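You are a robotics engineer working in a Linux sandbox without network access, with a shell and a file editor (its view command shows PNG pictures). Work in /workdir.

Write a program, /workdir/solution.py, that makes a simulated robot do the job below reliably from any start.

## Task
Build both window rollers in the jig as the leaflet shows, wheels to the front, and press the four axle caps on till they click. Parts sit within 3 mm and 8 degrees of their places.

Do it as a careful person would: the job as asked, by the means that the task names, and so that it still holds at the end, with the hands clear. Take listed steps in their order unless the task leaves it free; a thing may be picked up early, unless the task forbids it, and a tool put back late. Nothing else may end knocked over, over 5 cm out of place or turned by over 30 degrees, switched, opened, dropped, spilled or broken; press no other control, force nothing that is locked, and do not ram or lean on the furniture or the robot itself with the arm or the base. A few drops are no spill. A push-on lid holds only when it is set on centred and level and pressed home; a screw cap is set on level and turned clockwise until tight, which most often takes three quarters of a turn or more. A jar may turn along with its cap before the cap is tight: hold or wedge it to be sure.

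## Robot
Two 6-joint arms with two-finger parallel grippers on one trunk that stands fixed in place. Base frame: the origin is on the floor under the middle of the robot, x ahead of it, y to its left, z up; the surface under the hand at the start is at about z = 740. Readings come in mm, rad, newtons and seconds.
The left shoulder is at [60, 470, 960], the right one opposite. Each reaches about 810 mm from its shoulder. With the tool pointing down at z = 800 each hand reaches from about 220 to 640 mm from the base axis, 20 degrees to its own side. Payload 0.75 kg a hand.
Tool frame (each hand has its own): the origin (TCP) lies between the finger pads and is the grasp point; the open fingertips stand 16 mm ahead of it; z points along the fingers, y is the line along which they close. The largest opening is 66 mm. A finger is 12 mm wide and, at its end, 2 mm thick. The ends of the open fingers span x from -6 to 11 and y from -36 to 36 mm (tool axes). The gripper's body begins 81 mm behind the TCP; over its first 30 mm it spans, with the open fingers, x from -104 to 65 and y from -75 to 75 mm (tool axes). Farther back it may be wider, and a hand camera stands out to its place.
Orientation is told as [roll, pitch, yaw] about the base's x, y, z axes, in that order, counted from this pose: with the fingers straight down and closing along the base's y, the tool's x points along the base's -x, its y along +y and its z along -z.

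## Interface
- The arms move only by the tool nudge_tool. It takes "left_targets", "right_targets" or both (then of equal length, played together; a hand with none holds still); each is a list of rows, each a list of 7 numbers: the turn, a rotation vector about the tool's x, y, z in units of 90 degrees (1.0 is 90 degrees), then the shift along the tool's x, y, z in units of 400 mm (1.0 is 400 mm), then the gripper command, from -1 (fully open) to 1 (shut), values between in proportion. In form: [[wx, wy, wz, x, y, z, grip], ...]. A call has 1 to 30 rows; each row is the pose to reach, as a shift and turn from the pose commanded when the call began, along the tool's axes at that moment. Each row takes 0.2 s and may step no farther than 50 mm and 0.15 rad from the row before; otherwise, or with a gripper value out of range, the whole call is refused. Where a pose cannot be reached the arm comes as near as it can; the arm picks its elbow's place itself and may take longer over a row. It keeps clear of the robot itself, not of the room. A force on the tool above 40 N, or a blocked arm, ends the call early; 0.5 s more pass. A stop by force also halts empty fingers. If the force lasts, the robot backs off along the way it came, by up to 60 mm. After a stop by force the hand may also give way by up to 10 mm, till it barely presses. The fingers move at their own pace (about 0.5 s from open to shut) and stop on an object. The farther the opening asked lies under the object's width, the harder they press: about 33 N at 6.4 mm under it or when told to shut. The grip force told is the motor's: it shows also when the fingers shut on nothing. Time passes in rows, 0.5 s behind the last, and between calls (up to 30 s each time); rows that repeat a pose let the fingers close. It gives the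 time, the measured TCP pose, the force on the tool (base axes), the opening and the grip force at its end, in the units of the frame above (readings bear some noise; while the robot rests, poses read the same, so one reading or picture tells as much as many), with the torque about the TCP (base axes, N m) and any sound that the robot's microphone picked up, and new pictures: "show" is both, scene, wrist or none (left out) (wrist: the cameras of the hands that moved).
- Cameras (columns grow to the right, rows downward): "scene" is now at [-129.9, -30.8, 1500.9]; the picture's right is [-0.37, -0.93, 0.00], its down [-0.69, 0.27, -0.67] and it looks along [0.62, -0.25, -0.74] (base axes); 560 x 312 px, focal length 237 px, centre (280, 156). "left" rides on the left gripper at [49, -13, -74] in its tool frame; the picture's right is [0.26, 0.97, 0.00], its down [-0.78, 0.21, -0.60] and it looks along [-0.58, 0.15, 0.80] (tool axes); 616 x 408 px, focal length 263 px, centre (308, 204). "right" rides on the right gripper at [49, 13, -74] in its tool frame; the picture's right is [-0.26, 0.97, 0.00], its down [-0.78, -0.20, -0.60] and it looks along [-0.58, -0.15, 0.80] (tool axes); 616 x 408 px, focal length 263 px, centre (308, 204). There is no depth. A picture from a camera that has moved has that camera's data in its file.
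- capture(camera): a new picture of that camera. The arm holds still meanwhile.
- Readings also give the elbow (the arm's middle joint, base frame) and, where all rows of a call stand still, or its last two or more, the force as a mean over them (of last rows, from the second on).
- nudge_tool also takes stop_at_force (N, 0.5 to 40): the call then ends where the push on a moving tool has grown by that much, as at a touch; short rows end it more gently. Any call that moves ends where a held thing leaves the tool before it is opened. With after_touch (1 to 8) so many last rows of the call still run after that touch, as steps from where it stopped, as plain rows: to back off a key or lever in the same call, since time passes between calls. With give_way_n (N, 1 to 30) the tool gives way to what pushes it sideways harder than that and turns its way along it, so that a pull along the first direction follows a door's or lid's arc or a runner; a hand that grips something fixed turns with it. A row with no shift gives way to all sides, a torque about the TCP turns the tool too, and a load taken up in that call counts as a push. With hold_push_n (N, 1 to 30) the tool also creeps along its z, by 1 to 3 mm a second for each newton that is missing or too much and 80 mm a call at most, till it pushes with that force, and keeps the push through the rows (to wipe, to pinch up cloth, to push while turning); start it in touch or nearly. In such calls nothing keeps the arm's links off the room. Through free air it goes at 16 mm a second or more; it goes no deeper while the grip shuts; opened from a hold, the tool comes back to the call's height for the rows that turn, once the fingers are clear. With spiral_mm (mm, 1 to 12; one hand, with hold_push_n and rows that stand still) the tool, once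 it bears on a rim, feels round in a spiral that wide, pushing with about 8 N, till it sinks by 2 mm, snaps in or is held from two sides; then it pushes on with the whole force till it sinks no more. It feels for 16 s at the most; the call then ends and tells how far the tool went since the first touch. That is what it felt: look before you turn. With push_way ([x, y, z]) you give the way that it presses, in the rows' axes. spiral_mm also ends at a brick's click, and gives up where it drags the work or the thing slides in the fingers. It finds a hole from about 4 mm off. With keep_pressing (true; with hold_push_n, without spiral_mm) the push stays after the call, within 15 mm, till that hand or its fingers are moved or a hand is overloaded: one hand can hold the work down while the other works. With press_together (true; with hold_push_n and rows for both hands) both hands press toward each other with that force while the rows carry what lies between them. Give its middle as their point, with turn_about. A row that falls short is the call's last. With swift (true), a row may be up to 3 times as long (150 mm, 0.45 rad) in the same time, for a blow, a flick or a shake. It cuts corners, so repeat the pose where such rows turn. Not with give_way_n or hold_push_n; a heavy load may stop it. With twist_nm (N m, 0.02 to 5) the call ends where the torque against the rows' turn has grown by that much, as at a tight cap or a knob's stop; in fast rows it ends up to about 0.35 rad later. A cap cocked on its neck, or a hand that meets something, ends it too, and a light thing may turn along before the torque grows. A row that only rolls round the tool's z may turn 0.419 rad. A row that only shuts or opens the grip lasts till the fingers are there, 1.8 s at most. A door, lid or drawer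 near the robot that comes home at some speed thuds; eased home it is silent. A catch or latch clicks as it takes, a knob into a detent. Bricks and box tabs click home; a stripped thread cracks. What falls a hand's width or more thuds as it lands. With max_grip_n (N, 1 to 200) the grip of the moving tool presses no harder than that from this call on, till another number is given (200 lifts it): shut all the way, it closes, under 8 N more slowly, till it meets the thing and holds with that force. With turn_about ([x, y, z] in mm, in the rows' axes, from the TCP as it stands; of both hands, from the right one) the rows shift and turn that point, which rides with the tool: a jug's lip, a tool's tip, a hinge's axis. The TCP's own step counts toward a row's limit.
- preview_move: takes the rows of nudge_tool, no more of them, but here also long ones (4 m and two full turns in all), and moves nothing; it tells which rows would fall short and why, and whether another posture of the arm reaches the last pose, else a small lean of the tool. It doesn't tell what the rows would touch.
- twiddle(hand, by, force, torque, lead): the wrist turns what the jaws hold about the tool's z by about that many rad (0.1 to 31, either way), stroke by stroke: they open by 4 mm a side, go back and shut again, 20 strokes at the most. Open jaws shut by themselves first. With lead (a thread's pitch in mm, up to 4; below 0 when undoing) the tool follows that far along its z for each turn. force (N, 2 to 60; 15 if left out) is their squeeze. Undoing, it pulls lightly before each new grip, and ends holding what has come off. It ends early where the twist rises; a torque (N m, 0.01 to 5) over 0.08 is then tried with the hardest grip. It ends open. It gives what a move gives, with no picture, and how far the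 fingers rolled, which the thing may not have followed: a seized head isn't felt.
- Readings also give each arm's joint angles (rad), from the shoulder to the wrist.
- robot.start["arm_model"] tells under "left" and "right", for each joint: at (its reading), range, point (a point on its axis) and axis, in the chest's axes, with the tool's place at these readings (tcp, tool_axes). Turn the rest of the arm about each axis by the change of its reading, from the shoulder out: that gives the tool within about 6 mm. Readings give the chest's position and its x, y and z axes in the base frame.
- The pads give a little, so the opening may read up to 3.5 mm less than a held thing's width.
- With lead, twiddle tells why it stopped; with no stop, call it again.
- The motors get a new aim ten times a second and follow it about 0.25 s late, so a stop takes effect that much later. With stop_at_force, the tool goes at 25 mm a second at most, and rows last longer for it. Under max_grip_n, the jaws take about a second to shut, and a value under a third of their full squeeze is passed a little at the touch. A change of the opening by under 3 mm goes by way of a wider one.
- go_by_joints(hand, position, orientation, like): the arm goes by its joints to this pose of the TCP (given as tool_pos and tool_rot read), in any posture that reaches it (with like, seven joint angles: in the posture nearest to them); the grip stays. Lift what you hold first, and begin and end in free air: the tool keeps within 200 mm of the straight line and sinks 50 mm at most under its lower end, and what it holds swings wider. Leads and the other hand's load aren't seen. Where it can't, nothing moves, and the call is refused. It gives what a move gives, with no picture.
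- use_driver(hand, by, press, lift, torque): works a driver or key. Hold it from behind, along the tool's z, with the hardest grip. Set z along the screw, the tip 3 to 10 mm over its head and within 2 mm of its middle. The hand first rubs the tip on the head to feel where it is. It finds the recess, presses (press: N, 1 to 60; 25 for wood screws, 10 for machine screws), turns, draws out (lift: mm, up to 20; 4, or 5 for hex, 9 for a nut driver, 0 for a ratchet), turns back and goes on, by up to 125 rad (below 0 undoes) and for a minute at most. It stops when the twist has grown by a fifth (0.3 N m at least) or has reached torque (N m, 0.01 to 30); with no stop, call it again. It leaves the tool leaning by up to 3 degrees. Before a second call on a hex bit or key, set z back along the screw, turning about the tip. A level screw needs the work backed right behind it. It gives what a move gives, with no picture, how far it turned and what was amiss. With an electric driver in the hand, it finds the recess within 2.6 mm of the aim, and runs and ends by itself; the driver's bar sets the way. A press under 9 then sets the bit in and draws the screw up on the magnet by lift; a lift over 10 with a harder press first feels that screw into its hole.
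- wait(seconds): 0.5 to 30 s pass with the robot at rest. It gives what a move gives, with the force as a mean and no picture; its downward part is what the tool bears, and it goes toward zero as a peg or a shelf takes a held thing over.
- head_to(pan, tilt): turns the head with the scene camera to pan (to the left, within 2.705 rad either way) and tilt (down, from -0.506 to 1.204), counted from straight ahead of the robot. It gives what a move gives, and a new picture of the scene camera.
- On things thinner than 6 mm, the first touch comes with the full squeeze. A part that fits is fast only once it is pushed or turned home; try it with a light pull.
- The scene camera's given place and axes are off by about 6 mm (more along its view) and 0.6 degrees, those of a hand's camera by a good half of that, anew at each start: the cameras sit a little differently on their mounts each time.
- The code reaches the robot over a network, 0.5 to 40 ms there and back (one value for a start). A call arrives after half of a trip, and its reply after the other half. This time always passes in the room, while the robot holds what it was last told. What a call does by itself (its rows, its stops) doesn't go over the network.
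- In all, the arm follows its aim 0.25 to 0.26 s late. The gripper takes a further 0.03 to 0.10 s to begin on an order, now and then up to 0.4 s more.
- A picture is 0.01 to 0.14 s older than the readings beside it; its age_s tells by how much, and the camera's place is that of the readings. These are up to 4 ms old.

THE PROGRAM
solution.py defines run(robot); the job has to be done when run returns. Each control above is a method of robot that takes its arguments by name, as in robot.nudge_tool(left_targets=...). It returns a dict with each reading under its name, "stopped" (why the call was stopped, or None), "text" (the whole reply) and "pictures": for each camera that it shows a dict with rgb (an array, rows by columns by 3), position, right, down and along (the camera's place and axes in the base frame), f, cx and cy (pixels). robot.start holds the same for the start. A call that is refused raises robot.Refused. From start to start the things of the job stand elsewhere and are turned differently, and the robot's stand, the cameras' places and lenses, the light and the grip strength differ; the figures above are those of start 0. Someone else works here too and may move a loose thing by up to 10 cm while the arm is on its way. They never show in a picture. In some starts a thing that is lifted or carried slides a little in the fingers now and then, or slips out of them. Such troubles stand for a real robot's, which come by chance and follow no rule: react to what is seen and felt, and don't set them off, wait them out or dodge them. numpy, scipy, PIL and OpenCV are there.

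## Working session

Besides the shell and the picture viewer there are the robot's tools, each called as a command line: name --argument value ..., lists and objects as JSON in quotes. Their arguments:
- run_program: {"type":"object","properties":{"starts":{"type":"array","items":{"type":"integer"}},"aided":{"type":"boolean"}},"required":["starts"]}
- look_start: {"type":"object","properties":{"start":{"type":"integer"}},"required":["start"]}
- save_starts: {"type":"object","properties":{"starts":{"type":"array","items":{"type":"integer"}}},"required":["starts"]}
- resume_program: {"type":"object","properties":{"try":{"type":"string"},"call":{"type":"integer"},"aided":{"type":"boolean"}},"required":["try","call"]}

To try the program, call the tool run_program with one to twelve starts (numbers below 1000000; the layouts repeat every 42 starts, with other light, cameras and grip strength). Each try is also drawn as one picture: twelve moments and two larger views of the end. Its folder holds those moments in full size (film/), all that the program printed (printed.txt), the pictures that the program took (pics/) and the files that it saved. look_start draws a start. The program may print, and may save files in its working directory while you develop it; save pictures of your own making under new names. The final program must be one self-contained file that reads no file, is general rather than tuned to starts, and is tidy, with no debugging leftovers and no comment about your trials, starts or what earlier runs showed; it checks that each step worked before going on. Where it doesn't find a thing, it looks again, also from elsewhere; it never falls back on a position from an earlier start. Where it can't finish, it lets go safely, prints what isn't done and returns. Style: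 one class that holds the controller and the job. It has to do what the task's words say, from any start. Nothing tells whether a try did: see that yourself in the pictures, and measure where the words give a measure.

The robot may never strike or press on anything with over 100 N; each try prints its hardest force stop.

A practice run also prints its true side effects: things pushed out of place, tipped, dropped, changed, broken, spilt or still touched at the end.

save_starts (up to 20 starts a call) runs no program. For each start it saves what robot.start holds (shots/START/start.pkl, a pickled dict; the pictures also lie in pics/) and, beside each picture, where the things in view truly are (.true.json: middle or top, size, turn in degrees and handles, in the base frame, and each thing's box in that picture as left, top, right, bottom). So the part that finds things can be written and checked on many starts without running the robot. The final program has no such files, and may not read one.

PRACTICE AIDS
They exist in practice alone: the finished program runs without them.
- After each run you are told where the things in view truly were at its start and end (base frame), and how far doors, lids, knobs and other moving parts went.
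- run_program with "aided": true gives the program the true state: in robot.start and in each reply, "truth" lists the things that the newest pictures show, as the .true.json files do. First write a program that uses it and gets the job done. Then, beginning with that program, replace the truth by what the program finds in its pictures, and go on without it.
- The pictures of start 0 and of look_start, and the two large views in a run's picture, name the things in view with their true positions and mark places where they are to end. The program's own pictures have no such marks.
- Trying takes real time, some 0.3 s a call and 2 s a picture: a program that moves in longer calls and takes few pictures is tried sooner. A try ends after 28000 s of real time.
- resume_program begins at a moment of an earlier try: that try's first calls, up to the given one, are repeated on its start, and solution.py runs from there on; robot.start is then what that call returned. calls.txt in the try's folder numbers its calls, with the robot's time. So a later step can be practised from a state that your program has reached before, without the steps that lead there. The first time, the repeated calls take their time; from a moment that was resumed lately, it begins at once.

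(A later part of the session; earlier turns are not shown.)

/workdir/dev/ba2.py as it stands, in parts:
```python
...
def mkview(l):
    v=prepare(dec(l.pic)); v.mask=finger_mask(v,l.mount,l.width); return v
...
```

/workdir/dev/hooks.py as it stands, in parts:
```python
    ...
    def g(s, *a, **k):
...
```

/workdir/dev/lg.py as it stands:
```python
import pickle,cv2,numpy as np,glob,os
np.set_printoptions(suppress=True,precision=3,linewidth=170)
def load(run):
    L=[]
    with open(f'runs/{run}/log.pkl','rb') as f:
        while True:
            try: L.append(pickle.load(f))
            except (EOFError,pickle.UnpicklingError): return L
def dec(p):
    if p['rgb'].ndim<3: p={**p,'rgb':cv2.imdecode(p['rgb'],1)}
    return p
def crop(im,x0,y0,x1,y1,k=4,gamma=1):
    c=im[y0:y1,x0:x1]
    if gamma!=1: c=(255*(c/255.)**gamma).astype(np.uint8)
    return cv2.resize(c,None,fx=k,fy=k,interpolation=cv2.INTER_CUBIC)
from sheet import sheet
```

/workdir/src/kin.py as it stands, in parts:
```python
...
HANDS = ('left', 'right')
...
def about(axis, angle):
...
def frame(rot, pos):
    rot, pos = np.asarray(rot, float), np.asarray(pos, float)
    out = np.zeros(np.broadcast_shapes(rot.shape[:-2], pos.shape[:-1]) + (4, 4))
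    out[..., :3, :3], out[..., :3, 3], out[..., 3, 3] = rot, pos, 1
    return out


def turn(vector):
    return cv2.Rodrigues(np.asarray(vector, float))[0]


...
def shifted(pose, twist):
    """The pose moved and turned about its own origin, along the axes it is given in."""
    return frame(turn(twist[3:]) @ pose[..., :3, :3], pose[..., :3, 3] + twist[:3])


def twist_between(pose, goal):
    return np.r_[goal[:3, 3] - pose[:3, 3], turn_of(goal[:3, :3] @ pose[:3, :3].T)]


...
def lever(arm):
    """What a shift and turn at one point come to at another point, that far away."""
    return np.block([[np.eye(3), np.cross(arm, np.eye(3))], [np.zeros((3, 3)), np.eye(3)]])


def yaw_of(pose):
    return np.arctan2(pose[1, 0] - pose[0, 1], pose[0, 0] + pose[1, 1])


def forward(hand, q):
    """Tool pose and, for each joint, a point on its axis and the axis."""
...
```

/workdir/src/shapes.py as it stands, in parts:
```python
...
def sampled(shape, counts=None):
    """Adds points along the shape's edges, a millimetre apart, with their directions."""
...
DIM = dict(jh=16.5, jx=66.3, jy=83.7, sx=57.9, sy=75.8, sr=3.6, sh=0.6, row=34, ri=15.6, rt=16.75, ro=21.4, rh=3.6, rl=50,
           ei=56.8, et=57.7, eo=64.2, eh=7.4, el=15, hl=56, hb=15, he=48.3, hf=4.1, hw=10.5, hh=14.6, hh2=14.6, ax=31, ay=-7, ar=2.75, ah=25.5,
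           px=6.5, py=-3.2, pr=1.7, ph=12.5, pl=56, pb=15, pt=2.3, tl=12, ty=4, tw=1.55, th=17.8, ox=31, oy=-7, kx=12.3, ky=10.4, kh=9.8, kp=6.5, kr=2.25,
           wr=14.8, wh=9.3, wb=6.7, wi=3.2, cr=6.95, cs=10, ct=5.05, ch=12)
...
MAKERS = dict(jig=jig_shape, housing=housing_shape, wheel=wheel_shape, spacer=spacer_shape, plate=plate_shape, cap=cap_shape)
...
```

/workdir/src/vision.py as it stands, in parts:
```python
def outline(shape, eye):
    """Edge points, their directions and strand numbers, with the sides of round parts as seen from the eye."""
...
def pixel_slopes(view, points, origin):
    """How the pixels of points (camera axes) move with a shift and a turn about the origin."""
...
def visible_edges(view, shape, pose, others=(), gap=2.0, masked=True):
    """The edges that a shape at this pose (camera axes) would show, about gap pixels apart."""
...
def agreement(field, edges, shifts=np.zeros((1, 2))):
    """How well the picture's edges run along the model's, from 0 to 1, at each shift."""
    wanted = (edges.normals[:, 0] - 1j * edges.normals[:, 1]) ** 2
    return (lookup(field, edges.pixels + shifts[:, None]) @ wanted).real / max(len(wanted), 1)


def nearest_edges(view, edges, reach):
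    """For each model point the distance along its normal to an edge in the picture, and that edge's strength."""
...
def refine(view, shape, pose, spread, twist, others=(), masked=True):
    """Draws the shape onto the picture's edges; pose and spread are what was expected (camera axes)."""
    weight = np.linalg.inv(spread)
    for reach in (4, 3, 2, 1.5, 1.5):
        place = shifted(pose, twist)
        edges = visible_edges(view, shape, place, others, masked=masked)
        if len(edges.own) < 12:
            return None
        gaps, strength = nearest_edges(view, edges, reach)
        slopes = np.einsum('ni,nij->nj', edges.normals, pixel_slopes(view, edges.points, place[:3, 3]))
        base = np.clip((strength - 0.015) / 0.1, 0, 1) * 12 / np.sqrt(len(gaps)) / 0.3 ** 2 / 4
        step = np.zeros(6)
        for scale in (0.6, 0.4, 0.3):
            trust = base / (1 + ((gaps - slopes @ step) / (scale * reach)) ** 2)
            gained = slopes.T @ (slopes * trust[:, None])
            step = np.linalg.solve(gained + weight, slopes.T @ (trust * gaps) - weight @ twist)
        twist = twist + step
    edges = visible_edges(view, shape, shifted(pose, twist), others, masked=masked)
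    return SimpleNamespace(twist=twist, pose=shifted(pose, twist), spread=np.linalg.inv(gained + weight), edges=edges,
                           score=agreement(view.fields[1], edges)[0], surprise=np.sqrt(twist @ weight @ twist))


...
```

```bash
cd /workdir && sed -i '/TEXT stops so far/d' runs/014_*/trace.txt; (timeout 500 python3 dev/ba2.py 014_start5:356 > /dev/null &  timeout 500 python3 dev/ba2.py 014_start15:141 012_start11:400 >/dev/null; wait)
cat > dev/ba3.py <<'E'
"""stage 2: bundle adjustment of dimensions, cameras and things"""
import sys; sys.path.insert(0,'dev')
from ba2 import *
import scipy.sparse as sp, scipy.sparse.linalg as spl
runs=sys.argv[1:]; LK=[]
for r in runs:
    for l in pickle.load(open(f'dev/looks_{r}.pkl','rb')):
        if l.score>0.55 and not (r=='014_start11' and l.n>270): l.run=r; LK.append(l)
D=dict(DIM); KEYS=[k for k in D]; D0=dict(D)
T={}
for l in LK:
    for k,p,n in l.things: T.setdefault((l.run,n),[k,p.copy(),p.copy()])
TK=list(T); nD=len(KEYS); nT=3*len(TK); N=nD+nT+6*len(LK)
def zof(name,D):
    if name[0]!='S': return 740.
    k=name[1:-1]; return 740+D['jh']+{'housing':0,'wheel':D['hf'],'spacer':D['hf'],'plate':D['hh'],'cap':D['hh']+D['pt']}[k]
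for it in range(4):
    S={k:sampled(m(D)) for k,m in MAKERS.items()}
    dS={k:[(j,sampled(m({**D,key:D[key]+.01}),S[k].counts)) for j,key in enumerate(KEYS)] for k,m in MAKERS.items()}
    dS={k:[(j,s) for j,s in v if np.abs(s.points-S[k].points).max()>1e-6 or s.tubes!=S[k].tubes or KEYS[j] in('jh','hf','hh','pt')] for k,v in dS.items()}
    for key,t in T.items(): t[1][2,3]=zof(key[1],D)
    H=np.zeros((N,N)); g=np.zeros(N); stat={}
    for li,l in enumerate(LK):
        v=mkview(l); placed=[(n,k,l.back@T[l.run,n][1]) for k,p,n in l.things]
        for n,k,pose in placed:
            if np.linalg.norm(pose[:3,3])>330: continue
            others=[(S[k2],p2) for n2,k2,p2 in placed if n2!=n and k2!='jig' and np.linalg.norm(p2[:3,3]-pose[:3,3])<150]+([(S[l.held[0]],np.linalg.inv(l.mount)@l.held[1])] if l.held else [])
            e=visible_edges(v,S[k],pose,others)
            if len(e.own)<15 or agreement(v.fields[0],e)[0]<.35: continue
            reach=[2.5,2,1.5,1.5][it]; gap,st=nearest_edges(v,e,reach)
            w=np.clip((st-.015)/.1,0,1)/(1+(gap/(.3*reach))**2)/.3**2*3/np.sqrt(len(gap))
            J0=np.einsum('ni,nij->nj',e.normals,pixel_slopes(v,e.points,np.zeros(3))); J1=np.einsum('ni,nij->nj',e.normals,pixel_slopes(v,e.points,pose[:3,3])); R=l.back[:3,:3]
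            eye=-pose[:3,:3].T@pose[:3,3]; cols=[]; idx=[]
            for j,s2 in dS[k]:
                d=(outline(s2,eye)[0][e.index]-e.own)/.01 if len(outline(s2,eye)[0])==len(outline(S[k],eye)[0]) else 0*e.own
                d[:,2]+=(zof(n,{**D,KEYS[j]:D[KEYS[j]]+1})-zof(n,D))
                cols.append((J1[:,:3]*(d@pose[:3,:3].T)).sum(1)); idx.append(j)
            ti=nD+3*TK.index((l.run,n)); J=np.c_[np.array(cols).T,J1[:,:3]@R[:,:2],J1[:,3:]@R[:,2],J0]
            idx=np.r_[idx,ti:ti+3,nD+nT+6*li+np.arange(6)].astype(int)
            H[np.ix_(idx,idx)]+=J.T@(J*w[:,None]); g[idx]+=J.T@(w*gap)
            if it==3:
                for s_ in np.unique(e.strands): m=e.strands==s_; stat.setdefault((k,int(s_)),[]).append((m.sum(),np.average(gap[m],weights=w[m]+1e-9),st[m].mean(),agreement(v.fields[1],SimpleNamespace(normals=e.normals[m],pixels=e.pixels[m]))[0]))
    Hc=H.copy()
    for j,key in enumerate(KEYS):
        s=.02 if key in('hl','pl','ax','ox') else 1.; H[j,j]+=1/s**2; g[j]+=(D0[key]-D[key])/s**2
    for i,key in enumerate(TK):
        k,p,p0=T[key]; s=np.array([.35,.35,.01 if k not in('wheel','cap') else 1e-4]); d=np.r_[(p0-p)[:2,3],yaw_of(p0@np.linalg.inv(p))]; a=nD+3*i+np.arange(3); H[a,a]+=1/s**2; g[a]+=d/s**2
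    a=np.arange(nD+nT,N); H[a,a]+=np.tile(1/np.array([5,5,5,.03,.03,.03])**2,len(LK))
    x=np.linalg.solve(H,g)
    for j,key in enumerate(KEYS): D[key]+=x[j]
    for i,key in enumerate(TK): d=x[nD+3*i:][:3]; T[key][1]=shifted(T[key][1],np.r_[d[:2],0,0,0,d[2]])
    for i,l in enumerate(LK): d=x[nD+nT+6*i:][:6]; l.back=frame(turn(d[3:]),d[:3])@l.back; a=nD+nT+6*i; l.info=Hc[a:a+6,a:a+6]
    sd=np.sqrt(np.diag(np.linalg.inv(H))[:nD])
print(' '.join(f'{k}={D[k]:.2f}({D[k]-D0[k]:+.2f}{"?" if s>.2 else ""})' for k,s in zip(KEYS,sd)))
for l in LK: l.pic=None
pickle.dump((D,LK,T,stat),open('dev/ba3.pkl','wb'))
for key,(k,p,p0) in T.items():
    if key[1][0]!='L': print(key[0][4:],key[1],(p-p0)[:2,3].round(2),end='; ')
E
time timeout 550 python3 dev/ba3.py 014_start11 014_start5 014_start15 012_start11
```

```text
jh=16.07(-0.43) jx=66.60(+0.30) jy=84.03(+0.33) sx=57.85(-0.05) sy=75.79(-0.01) sr=3.71(+0.11) sh=0.67(+0.07) row=33.96(-0.04) ri=15.45(-0.15) rt=16.84(+0.09) ro=21.52(+0.12) rh=3.74(+0.14) rl=50.01(+0.01) ei=56.41(-0.39) et=57.74(+0.04) eo=64.49(+0.29) eh=7.74(+0.34) el=15.05(+0.05) hl=55.95(-0.05) hb=15.00(-0.00) he=48.03(-0.27) hf=4.48(+0.38) hw=10.49(-0.01) hh=14.68(+0.08) hh2=14.66(+0.06) ax=30.99(-0.01) ay=-7.02(-0.02) ar=3.01(+0.26) ah=24.91(-0.59) px=6.51(+0.01) py=-3.21(-0.01) pr=1.88(+0.18) ph=12.43(-0.07) pl=56.03(+0.03) pb=14.97(-0.03) pt=2.44(+0.14) tl=11.88(-0.12) ty=4.02(+0.02) tw=1.57(+0.02) th=17.67(-0.13) ox=31.00(-0.00) oy=-6.99(+0.01) kx=12.44(+0.14) ky=10.40(+0.00) kh=9.40(-0.40) kp=6.49(-0.01) kr=2.26(+0.01) wr=14.89(+0.09) wh=9.25(-0.05) wb=6.77(+0.07) wi=3.28(+0.08) cr=6.78(-0.17) cs=9.92(-0.08) ct=5.00(-0.05) ch=12.14(+0.14) or=3.39(-0.11)
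start11 jig [-0.12 -0.32]; start11 Shousing1 [ 0.24 -0.49]; start11 Shousing0 [ 0.14 -0.48]; start11 Swheel3 [ 0.02 -0.46]; start11 Swheel2 [ 0.39 -0.62]; start11 Swheel0 [-0.12 -0.26]; start11 Swheel1 [-0.22 -0.21]; start11 Sspacer0 [0.26 0.05]; start5 jig [-0.07 -0.08]; start5 Shousing1 [ 0.25 -0.43]; start5 Shousing0 [ 0.21 -0.39]; start5 Swheel2 [ 0.27 -0.29]; start5 Swheel3 [ 0.1  -0.41]; start5 Swheel0 [0.19 0.11]; start5 Sspacer1 [ 0.73 -0.61]; start5 Sspacer0 [ 0.68 -0.58]; start5 Splate1 [-0.19 -0.35]; start5 Splate0 [0.54 0.06]; start15 jig [ 0.07 -0.24]; start11 jig [-0.08 -0.33]; start11 Shousing1 [ 0.32 -0.1 ]; start11 Shousing0 [ 0.16 -0.25]; 
real	0m48.482s
user	0m55.097s
sys	0m0.424s
```

```bash
cd /workdir && cat > dev/ba4.py <<'E'
import sys; sys.path.insert(0,'dev')
from ba2 import *
from scipy.optimize import least_squares
D,LK,T,stat=pickle.load(open('dev/ba3.pkl','rb'))
if 'stat' in sys.argv:
  for k in MAKERS:
    sh=sampled(MAKERS[k](D)); print(k,end=': ')
    for (kk,s),v in sorted(stat.items()):
        if kk!=k: continue
        v=np.array(v); n=v[:,0]
        if n.sum()>150: print('%d:%+.2f/%.2f'%(s,np.average(v[:,1],weights=n),np.average(v[:,3],weights=n)),end=' ')
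    print()
MOUNT={h:frame(Rotation.from_matrix(np.array([[s*.2559,.9667,0],[-.7757,s*.2053,-.5967],[-.5769,s*.1528,.8024]]).T).as_matrix(),[48.56,-s*12.9,-73.5]) for h,s in(('left',1),('right',-1))}
for run in sorted({l.run for l in LK}):
  for h in HANDS:
    ls=[l for l in LK if l.run==run and l.hand==h and np.linalg.eigvalsh(l.info)[0]>.3]
    if len(ls)<12: continue
    def res(x,show=False):
        out=[]
        for l in ls:
            tool=forward(h,l.q+x[:6])[0]; tool[:3,3]+=x[6:9]; m=MOUNT[h]@frame(turn(x[12:15]),x[9:12])
            true=np.linalg.inv(l.back)@np.linalg.inv(m); d=twist_between(tool,true)
            C=np.linalg.inv(l.info); B=np.kron(np.eye(2),np.linalg.inv(l.back)[:3,:3])@lever(np.linalg.inv(m)[:3,3]); C=B@C@B.T
            out.append(np.linalg.solve(np.linalg.cholesky(C+np.diag([.7]*3+[.0035]*3)**2),d))
            if show: R=np.kron(np.eye(2),about(2,-l.q[0])); print('%3d'%l.n,l.q.round(2),(R@d*[1,1,1,1e3,1e3,1e3]).round(1),np.sqrt(np.diag(R@C@R.T))[[2,3,4]]*[1,1e3,1e3]//.1*.1,l.held and l.held[0] or '')
        return np.r_[np.ravel(out),x/np.r_[[.05]*6,5,5,5,2.6,2.6,5,.005,.005,.005]]
    s=least_squares(res,np.zeros(15),x_scale='jac'); print(run,h,len(ls),np.degrees(s.x[:6]).round(2),s.x[6:12].round(1),np.degrees(s.x[12:]).round(2),'rms',np.sqrt((s.fun[:-15].reshape(-1,6)**2).mean(0)).round(1))
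    if run+h in sys.argv: res(s.x,True)
E
python3 dev/ba4.py stat 014_start11left
```

```text
jig: 0:-0.07/0.61 2:+0.06/0.87 4:+0.08/0.67 6:+0.04/0.70 8:+0.05/0.20 9:-0.03/0.69 11:+0.10/0.69 12:+0.01/0.71 13:-0.11/0.38 14:-0.01/0.80 15:+0.09/0.35 16:-0.03/0.81 17:-0.14/0.90 18:+0.02/0.51 19:+0.12/0.77 20:-0.08/0.05 21:+0.01/0.72 22:-0.13/0.07 23:+0.03/0.84 24:+0.07/0.78 25:+0.04/0.39 26:+0.04/0.59 27:-0.04/0.72 28:+0.02/0.85 29:-0.02/0.81 30:+0.15/0.61 31:-0.07/0.73 32:-0.01/0.30 33:-0.07/0.77 34:+0.10/0.18 35:+0.06/0.75 36:+0.01/0.71 37:-0.02/0.44 38:-0.02/0.78 39:+0.01/0.35 40:+0.03/0.78 41:+0.03/0.80 42:-0.10/0.57 43:+0.19/0.80 44:-0.02/0.10 45:-0.07/0.72 47:-0.02/0.73 48:+0.03/0.75 49:+0.00/0.24 50:+0.05/0.55 51:+0.02/0.48 52:-0.17/0.84 53:-0.02/0.50 54:+0.22/0.72 55:+0.25/0.69 56:-0.04/0.67 57:+0.02/0.50 58:+0.02/0.66 59:+0.09/0.78 
housing: 0:+0.02/0.88 1:+0.00/0.13 2:+0.10/0.86 3:+0.03/0.02 4:-0.23/0.74 5:+0.07/0.87 6:+0.10/0.85 7:-0.11/0.68 8:-0.14/0.78 9:+0.23/0.50 10:+0.12/0.66 11:+0.14/0.49 12:+0.05/0.73 13:+0.01/0.27 14:-0.00/0.89 15:-0.05/0.58 16:-0.02/0.73 17:+0.07/0.66 18:-0.21/0.79 19:-0.02/0.44 20:-0.00/0.92 21:-0.09/0.38 22:-0.07/0.75 23:+0.02/0.65 24:+0.03/0.68 25:-0.04/0.51 26:-0.20/0.48 27:-0.03/0.63 28:+0.07/0.50 29:+0.06/0.17 30:+0.09/0.54 31:+0.10/0.17 32:+0.10/0.66 33:-0.02/0.68 34:+0.14/0.42 35:-0.19/0.57 36:+0.12/0.61 37:-0.11/0.66 38:+0.15/0.41 39:-0.12/0.50 
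wheel: 0:+0.02/0.89 1:-0.04/0.76 2:+0.01/0.73 3:+0.01/0.44 
spacer: 0:+0.02/0.88 1:-0.19/0.83 2:+0.17/0.57 3:+0.10/0.86 4:+0.03/0.82 5:-0.36/0.73 6:+0.25/0.90 7:+0.19/0.90 9:+0.09/0.86 10:-0.12/0.82 11:+0.06/0.69 12:+0.05/0.80 13:+0.02/0.80 
plate: 0:+0.00/0.87 1:+0.05/0.82 2:-0.02/0.81 3:-0.00/0.85 4:+0.04/0.62 5:-0.05/0.71 6:-0.11/0.63 9:+0.07/0.70 10:+0.09/0.67 11:-0.08/0.65 12:+0.07/0.49 15:+0.07/0.60 16:-0.02/0.84 17:-0.00/0.76 
cap: 0:+0.06/0.73 1:-0.06/0.96 2:-0.01/0.59 3:-0.11/0.95 4:+0.10/0.93 
012_start11 left 14 [ 0.28 -0.02  0.22 -1.38  0.04 -1.63] [ 2.4  0.9  0.9 -2.  -0.7 -0.3] [-0.22 -0.2  -0.14] rms [0.6 0.6 1.1 1.  2.  0.4]
014_start11 left 38 [ 0.34 -0.   -0.04 -1.34  0.18 -1.56] [ 0.9  1.   0.3 -1.8 -0.9  0.1] [-0.17 -0.23 -0.16] rms [0.6 0.4 1.1 1.1 2.2 0.6]
 13 [-0.54  0.14  1.76 -0.09  1.07 -2.55] [ 0.5  0.6 -0.8  1.2  2.2  2. ] [0.2 3.7 3.6] 
 28 [-0.99  0.84  1.05  0.11  1.49  0.42] [ 0.2  0.1  0.6  1.9  1.9 -0.4] [0.  0.5 0.4] 
 30 [-1.    0.89  1.07  0.12  1.42  0.38] [0.1 0.1 0.6 0.8 2.9 0.1] [0.  0.4 0.3] 
 62 [-0.8   1.    0.77 -0.2   1.18 -2.28] [-0.   0.5  0.1  0.3 -4.1  2.1] [0.  0.2 0.3] 
 66 [-0.7   0.38  1.88  0.29  0.69  2.23] [-0.3 -1.   0.9 12.8 -3.4 -0.5] [0.1 0.9 0.7] 
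 68 [-0.7   0.45  1.91  0.33  0.6   2.2 ] [-0.1 -0.5  0.5  8.1 -2.2  1. ] [0.  1.2 0.9] 
 78 [-0.82  1.    0.75  0.22  1.22  2.31] [ 0.  -0.6  0.4  9.4 -3.5  1.5] [0.  2.  1.6] housing
 82 [-0.82  1.04  0.77  0.23  1.17  2.3 ] [ 0.5 -0.3  0.4  4.5  0.6 -1.4] [0.  0.9 0.4] housing
 84 [-0.82  1.06  0.73  0.24  1.16  2.29] [  0.    0.3  -1.7 -16.5   5.5   0.4] [0.1 1.  0.4] housing
 89 [-0.82  1.04  0.77  0.22  1.16  2.3 ] [  0.3   1.   -3.  -25.6  11.9  -0.6] [0.1 0.9 0.4] housing
 91 [-0.82  1.03  0.78  0.24  1.15  2.29] [ 0.5 -0.3  0.2  4.2  0.3 -0.8] [0.  1.  0.4] housing
 93 [-0.83  1.02  0.81  0.26  1.12  2.27] [  0.4   0.7  -1.7 -17.9   6.3  -1.2] [0.  1.  0.4] housing
 95 [-0.83  1.02  0.81  0.26  1.11  2.26] [  0.3   0.8  -1.7 -18.9   6.   -0.8] [0.1 1.  0.4] housing
102 [-0.83  1.    0.75  0.25  1.2   2.28] [-0.5  0.2  0.2  4.4 -3.4  2.2] [0.  0.4 0.3] 
105 [-1.08  0.89  0.98  0.02  1.68  0.01] [ 0.1  0.   0.3  1.5 -0.3 -0. ] [0.  0.4 0.4] 
119 [-0.86  0.86  1.06 -0.24  0.85 -2.52] [-0.3  0.1  0.2  1.8 -5.   1.7] [0.  0.3 0.8] wheel
121 [-0.87  0.88  1.07 -0.21  0.79 -2.53] [-0.3 -0.3  0.4  2.1 -3.8  0.9] [0.  0.3 0.7] wheel
123 [-0.87  0.89  1.07 -0.2   0.79 -2.54] [-0.2  0.1  0.4  1.9 -3.3  0.6] [0.  0.3 0.6] wheel
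130 [-0.87  0.89  1.03 -0.18  0.85 -2.56] [-0.2 -0.2  0.2  2.2 -2.6  0.8] [0.  0.2 0.7] 
133 [-0.73  0.61  1.51 -0.04  1.28 -0.14] [-0.2 -0.4 -0.2  2.7  1.1 -0. ] [0.  1.  0.5] 
146 [-0.81  0.79  1.15 -0.13  0.97 -2.54] [-0.1 -0.1  0.3  4.2 -4.2  0.9] [0.  0.4 0.8] wheel
148 [-0.82  0.79  1.2  -0.14  0.9  -2.53] [-0.2 -0.2  0.5  3.4 -3.2  0.1] [0.  0.3 0.8] wheel
150 [-0.81  0.8   1.19 -0.15  0.89 -2.52] [-0.2 -0.2  0.2  3.  -4.8  0.1] [0.  0.3 0.7] wheel
157 [-0.81  0.8   1.15 -0.13  0.96 -2.54] [-0.5  0.   0.1  3.  -4.7  1.3] [0.  0.2 0.4] 
173 [-0.83  1.    0.73  0.17  1.18  2.56] [-0.3  0.1 -0.1  2.  -3.3  0.9] [0.  0.6 0.6] wheel
175 [-0.84  1.02  0.76  0.18  1.13  2.54] [-0.2 -0.1  0.1  2.4 -2.5  1.6] [0.  0.4 0.5] wheel
177 [-0.84  1.04  0.74  0.18  1.14  2.55] [-0.3 -0.2  0.1  1.8 -2.4  0.6] [0.  0.5 0.5] wheel
184 [-0.84  1.03  0.69  0.18  1.2   2.56] [-0.5 -0.  -0.2  1.5 -4.1  1.5] [0.  0.3 0.3] 
200 [-0.76  0.99  0.84 -0.37  0.84 -2.36] [-0.6 -0.1  0.5  1.8 -5.9  1.5] [0.  0.3 0.5] wheel
202 [-0.76  0.99  0.93 -0.41  0.74 -2.28] [-0.5 -0.   0.1  0.9 -4.7  0. ] [0.  0.3 0.4] wheel
204 [-0.75  0.99  0.92 -0.41  0.73 -2.28] [-0.6 -0.2  0.2  1.4 -5.1  1.4] [0.  0.3 0.4] wheel
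211 [-0.76  0.99  0.89 -0.38  0.79 -2.31] [ 0.1  0.   0.4  2.1 -1.3 -0.9] [0.  0.2 0.4] 
215 [-1.2   0.84  1.14  0.39  0.64  2.52] [ 0.4 -0.2  1.   4.5 -4.   1.4] [0.  0.6 0.6] 
229 [-0.67  1.02  0.8  -0.51  1.01 -1.99] [ 1.4  0.2 -0.3 -2.1 14.5 -7. ] [0.  0.8 0.8] spacer
231 [-0.66  1.05  0.83 -0.54  0.95 -1.96] [ 0.5  0.1 -0.  -0.8  9.5 -4.4] [0.  0.6 0.8] spacer
233 [-0.67  1.05  0.86 -0.54  0.92 -1.96] [ 0.5  0.1  0.  -3.3  8.8 -4.4] [0.  0.6 0.8] spacer
235 [-0.67  1.05  0.85 -0.54  0.91 -1.96] [ 0.5  0.   0.2 -2.7  9.5 -4.4] [0.  0.6 0.8] spacer
242 [-0.67  1.01  0.85 -0.52  0.97 -1.99] [-0.  -0.2 -0.2  2.2 -0.6 -2.3] [0.  0.5 0.6] 
014_start5 left 31 [ 0.52  0.09 -0.05 -1.57  1.76 -2.15] [ 5.8  1.6  0.8 -0.9  2.3 -2.4] [ 0.12 -0.01 -0.02] rms [0.5 0.4 0.3 0.6 0.6 0.3]
014_start5 right 31 [ 0.93  0.49 -0.88 -2.96  1.17  2.65] [ 0.1  3.2 -1.1  0.6  2.8  1. ] [-0.77  0.26  0.21] rms [0.5 0.5 0.7 1.2 1.  0.5]
```

```bash
cd /workdir && grep -E "look" runs/014_start11/trace.txt | head -9 | cut -c1-170; grep -E "^ +24 (left|right|thing jig)" runs/014_start11/trace.txt; python3 dev/vw.py 014_start11 18 20 -b0,0,616,408,1.5 2>&1 | tail -1;  python3 dev/vw.py 014_start11 18 20 -b100,0,550,300,2
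```

```text
   7  look l fi*=0.94/1.0/0 ji=0.53/0.7/2 ho=0.52/1.0/2 ho=0.67/1.0/2 n 10
   9  look l fi*=0.95/1.0/1 ho=0.73/0.4/1 ho=0.64/1.0/2 n 11
  11  look l fi*=0.96/1.0/1 n 11
  13  look l fi*=0.92/1.0/1 ho=0.74/0.8/1 ho=0.69/0.6/1 n 11
  15  look l fi*=0.95/1.0/0 ho=0.63/1.0/1 ho=0.70/0.9/4 n 11
  18  look r fi*=0.86/1.0/1 ji=0.54/0.7/2 ho!0.69/0.4/6 ho=0.70/0.4/4 wh!0.76/0.9/6 ca!0.25/1.0/2 n 14
  20  look r fi*=0.88/1.0/1 ji=0.53/0.7/6 ho=0.49/0.2/4 pl!0.31/1.0/3 pl!0.70/0.9/10 ca!0.37/1.0/1 ca!-0.18/1.0/2 n 15
  22  look r fi*=0.92/1.0/1 pl!0.80/0.9/6 sp!0.75/1.0/7 ca!0.17/1.0/4 n 15
  24  look r fi*=0.95/1.0/1 n 15
  24 thing jig [482.1 -10.6 740.2   0.1]
  24 left [ 0.22 -0.03 -0.07 -0.96  0.33 -1.88] [-1.66 -5.53 -1.29] [-1.63 -0.7  -0.24]
  24 right [-0.39  1.4  -0.27  0.    1.71 -2.69] [ 3.69 10.2   6.05] [-0.58  1.11 -1.91]
ValueError: invalid literal for int() with base 10: '1.5'
```

View /workdir/view/v.png

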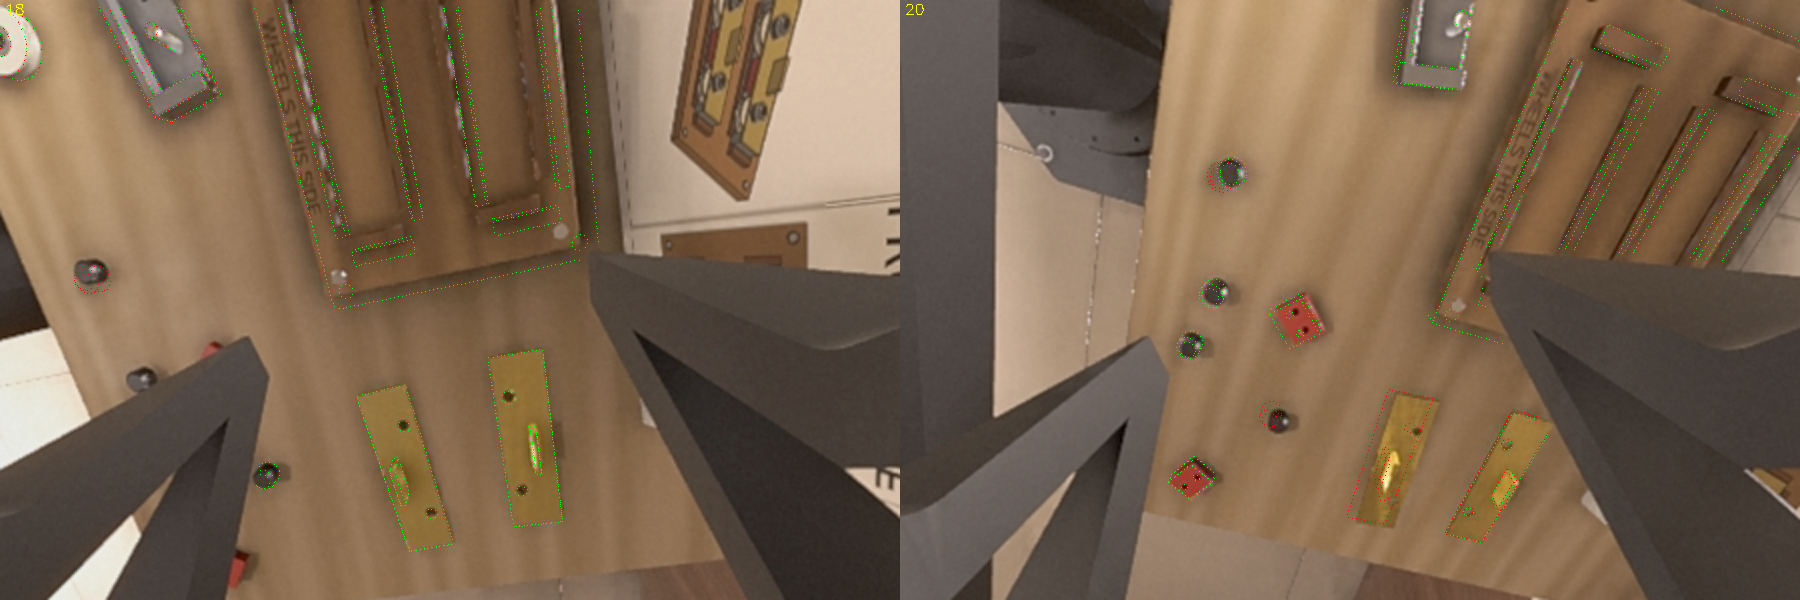

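```bash
cd /workdir && awk '$1>=505 && $1<=526' runs/014_start11/trace.txt | grep -v "look\|align" | cut -c1-140 | head -32; echo; awk '$1>=353 && $1<=358' runs/014_start5/trace.txt | grep -v "look\|align" | cut -c1-140;  echo; awk '$1>=422 && $1<=430' runs/014_start5/trace.txt | grep -v "look\|align" | cut -c1-140; echo; awk '$1>=44 && $1<=83' runs/014_start15/trace.txt | grep  "look\|lower to [1-]\.*[0-9] \|held" | cut -c1-120 | head -24
```

```text
 505    slide err [0.04 0.58 0.38] z 44.7 dq [  0  13 -13   0   6  -1] da [-1 11 -7  0  0  0] lag [ 4  3 23 -1 -6  0]
 505   lower to 11.6 got 12.0 [-7.3, 8.2, 0.4]
 506   slide err [-0.99 -0.06 -0.77] z 37.2 dq [-2 18 -7 -1 -6 -2] da [ -1  22 -17   0   0   0] lag [  3  -1  33  -1 -12  -2]
 506  lower to 4.1 got 3.3 [-6.6, 7.0, 1.2]
 506  press
 507    TEXT heard: snap
 507   glide [441.44  33.09 789.46] [5.1, -5.2, 8.8] [  2  -9  26   1 -17  -2]
 508   glide [441.44  33.09 789.37] [4.7, -5.9, 15.4] [  2 -23  22  -2 -19  -2]
 509   glide [441.5   33.15 789.35] [-3.5, 4.4, 17.8] [  1 -34   9  -3 -14  -1]
 510   glide [441.52  33.15 789.24] [1.5, -4.3, 25.8] [  1 -43  -8  -4  -7  -2]
 511   glide [441.44  33.29 789.15] [-6.6, 6.4, 29.4] [  0 -58 -11  -5  -8  -2]
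 512   glide [441.36  33.37 789.02] [-1.4, 1.3, 37.6] [ -2 -71 -19  -3  -7  -4]
 513    TEXT heard: pop
 513   glide [441.52  32.6  790.69] [-6.7, 8.5, 1.0] [ 3 20 -1  0  9 -2]
 513  pressed False
 514   slide err [ 0.51 -1.1   2.56] z 53.2 dq [  2 -63  52  -3 -17  -2] da [  6 -85  48  -4 -11  -4] lag [-2 43  3  1  3  1]
 515    held [ 9.25  0.05 16.  ] tilt [-1.55 -0.83] w 12.8
 516    slide err [ 2.24 -2.63  0.8 ] z 48.7 dq [  1  13  -4   0 -16   0] da [  1  55 -27   0   0   0] lag [ -2   0  25   1 -13   1]
 516   lower to 15.6 got 16.4 [-0.9, 1.6, 1.3]
 517    held [ 9.4   0.04 15.84] tilt [-2.15 -1.23] w 12.8
 518    slide err [-1.6   3.27 -4.06] z 44.7 dq [ 1  7 15  2  9 -3] da [ 0  1 35  0  0  0] lag [-1  7  5  3 -3 -2]
 518   lower to 11.6 got 7.5 [1.2, -1.6, 3.5]
 519   slide err [ 0.6  -1.35  2.85] z 37.2 dq [ -1  20 -39  -5   7   5] da [ -7  20 -46   0   0   0] lag [ 5  7 12 -2  4  3]
 519  lower to 4.1 got 6.9 [0.5, 0.0, 3.7]
 519  press
 520   glide [440.92  33.33 791.35] [-3.2, 4.0, 0.5] [3 0 9 0 4 2]
 521    TEXT heard: snap
 521   glide [441.21  33.42 788.99] [-4.8, 5.3, 10.2] [  3 -17  16  -3 -12   2]
 522    TEXT heard: pop
 522   glide [441.23  33.38 788.92] [-4.9, 4.3, 17.0] [  1 -32  13   0 -15   0]
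 523   glide [441.33  33.3  788.78] [-2.2, 2.3, 23.2] [  0 -40  -6  -1  -6  -2]
 524   glide [441.45  33.33 788.71] [-1.3, 2.1, 29.9] [ -2 -55 -10   0  -9  -3]

 353    slide err [0.62 1.28 1.74] z 44.7 dq [ 3 10 -9 -1  1 -4] da [ 9 10 -3  0  0  0] lag [-1  8 11  2  2  0]
 353   lower to 11.6 got 13.3 [-4.1, -4.2, 1.5]
 354   slide err [ 0.33  0.11 -0.48] z 37.2 dq [ -2  15   2   1 -11   2] da [-6 18 -8  0  0  0] lag [ 3  5 20  2 -8  2]
 354  lower to 4.1 got 3.6 [-5.3, -5.4, 2.1]
 354  press
 355   glide [549.49 -39.12 793.64] [-2.8, -4.5, 7.5] [  1  -2  -1 -12 -10   7]
 356    TEXT heard: snap
 356   glide [549.66 -39.2  792.69] [8.3, 6.9, 11.6] [ -5 -13 -17 -19 -20   1]
 357   glide [547.09 -40.04 789.8 ] [8.7, 5.3, 18.4] [ -9 -29 -21 -25 -29   0]
 358    TEXT stopped in row 7 (right hand): the force on the tool passed its limit at 40 N (the readings are from after the stop); the comma
 358    MISHAP glide the right arm was stopped: stopped in row 7 (right hand): the force on the tool passed its limit at 40 N (the readings 
 358 free_hand

 422    held [ 1.34  0.89 21.87] tilt [-0.81  0.88] w 13.0
 423    slide err [-0.41  0.48 -0.29] z 44.8 dq [  0  14 -11  -2   9   4] da [-1 11 -6  0  0  0] lag [-1  9  9  4  4 -2]
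 423   lower to 11.6 got 11.3 [-5.1, 4.2, 1.9]
 424   slide err [-0.8  -0.93  0.17] z 37.3 dq [-2 17 -9  0 -5  3] da [  0  19 -14   0   0   0] lag [-3  7 14  4 -1  2]
 424  lower to 4.1 got 4.3 [-4.3, 2.5, 1.4]
 424  press
 425   glide [553.17  35.85 791.83] [-1.8, 0.7, 4.4] [-5  2 -7  1 -6 -4]
 426    TEXT heard: snap
 426   glide [552.67  35.72 790.67] [7.2, -7.4, 9.9] [ -7 -12 -16 -10 -23  -1]
 427   glide [551.24  37.48 788.63] [12.3, -12.9, 13.9] [ -9 -26 -26 -12 -29  -5]
 428   glide [550.91  37.98 788.04] [17.2, -16.1, 21.5] [-12 -41 -35 -16 -44  -1]
 429   glide [549.5   38.4  788.15] [18.7, -18.8, 26.8] [-16 -56 -49 -15 -48   4]
 430    TEXT heard: pop
 430    TEXT stopped in row 5 (left hand): the force on the tool passed its limit at 44 N (the readings are from after the stop); the comman
 430    MISHAP glide the left arm was stopped: stopped in row 5 (left hand): the force on the tool passed its limit at 44 N (the readings ar
 430 free_hand

  48  look l ji=0.61/0.4/2 ho*=0.74/0.3/1 n 15
  48   held [ 2.05 12.78 25.08] tilt [0.36 0.2 ] w 3.5
  50   look l ji=0.68/0.3/6 ho*=0.79/0.3/1 n 15
  50    held [ 2.05 12.72 24.95] tilt [-0.12 -0.25] w 3.5
  52   look l ji=0.68/0.3/4 ho*=0.78/0.3/1 n 15
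  52    held [ 2.03 12.68 24.63] tilt [-0.25 -0.32] w 3.5
  54  lower to 1.4 got 1.9 [-6.3, 5.2, 1.0]
  57   look l ji=0.69/0.3/4 ho*=0.78/0.3/1 n 15
  57    held [ 2.11 12.66 24.3 ] tilt [ 0.05 -0.37] w 3.5
  59   look l ji=0.68/0.3/2 ho*=0.79/0.3/1 n 15
  59    held [ 2.1  12.72 24.69] tilt [-0.25 -0.61] w 3.5
  61   look l ji=0.66/0.3/2 ho*=0.79/0.3/1 n 15
  61    held [ 2.13 12.65 24.3 ] tilt [-0.3  -0.89] w 3.5
  63  lower to 1.4 got 1.9 [-0.8, 0.9, 2.8]
  66   look l ji=0.68/0.3/2 ho*=0.78/0.3/1 n 15
  66    held [ 2.08 12.7  24.32] tilt [-0.25 -0.9 ] w 3.5
  68   look l ji=0.69/0.3/2 ho*=0.78/0.3/1 n 15
  68    held [ 2.08 12.76 24.45] tilt [-0.44 -0.71] w 3.5
  70   look l ji=0.65/0.3/2 ho*=0.78/0.3/1 n 15
  70    held [ 2.06 12.71 24.36] tilt [-0.49 -1.2 ] w 3.5
  72  lower to 1.4 got 2.2 [-5.6, 4.3, 2.6]
  75   look l ji=0.69/0.3/2 ho*=0.77/0.3/1 n 15
  75    held [ 2.01 12.76 24.07] tilt [ 0.16 -0.39] w 3.5
  77   look l ji=0.69/0.3/2 ho*=0.80/0.3/2 n 15
```

```bash
cd /workdir && grep "look" runs/014_start11/trace.txt | awk '$1>400 && $1<520 {printf "%s ",$1}'; python3 dev/vw.py 014_start11 408 415 476 478 504 517 -z
```

```text
402 406 408 415 420 422 424 426 428 430 432 435 437 439 442 444 446 448 450 452 455 457 459 461 463 471 474 476 478 489 491 491 502 504 515 517 
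```

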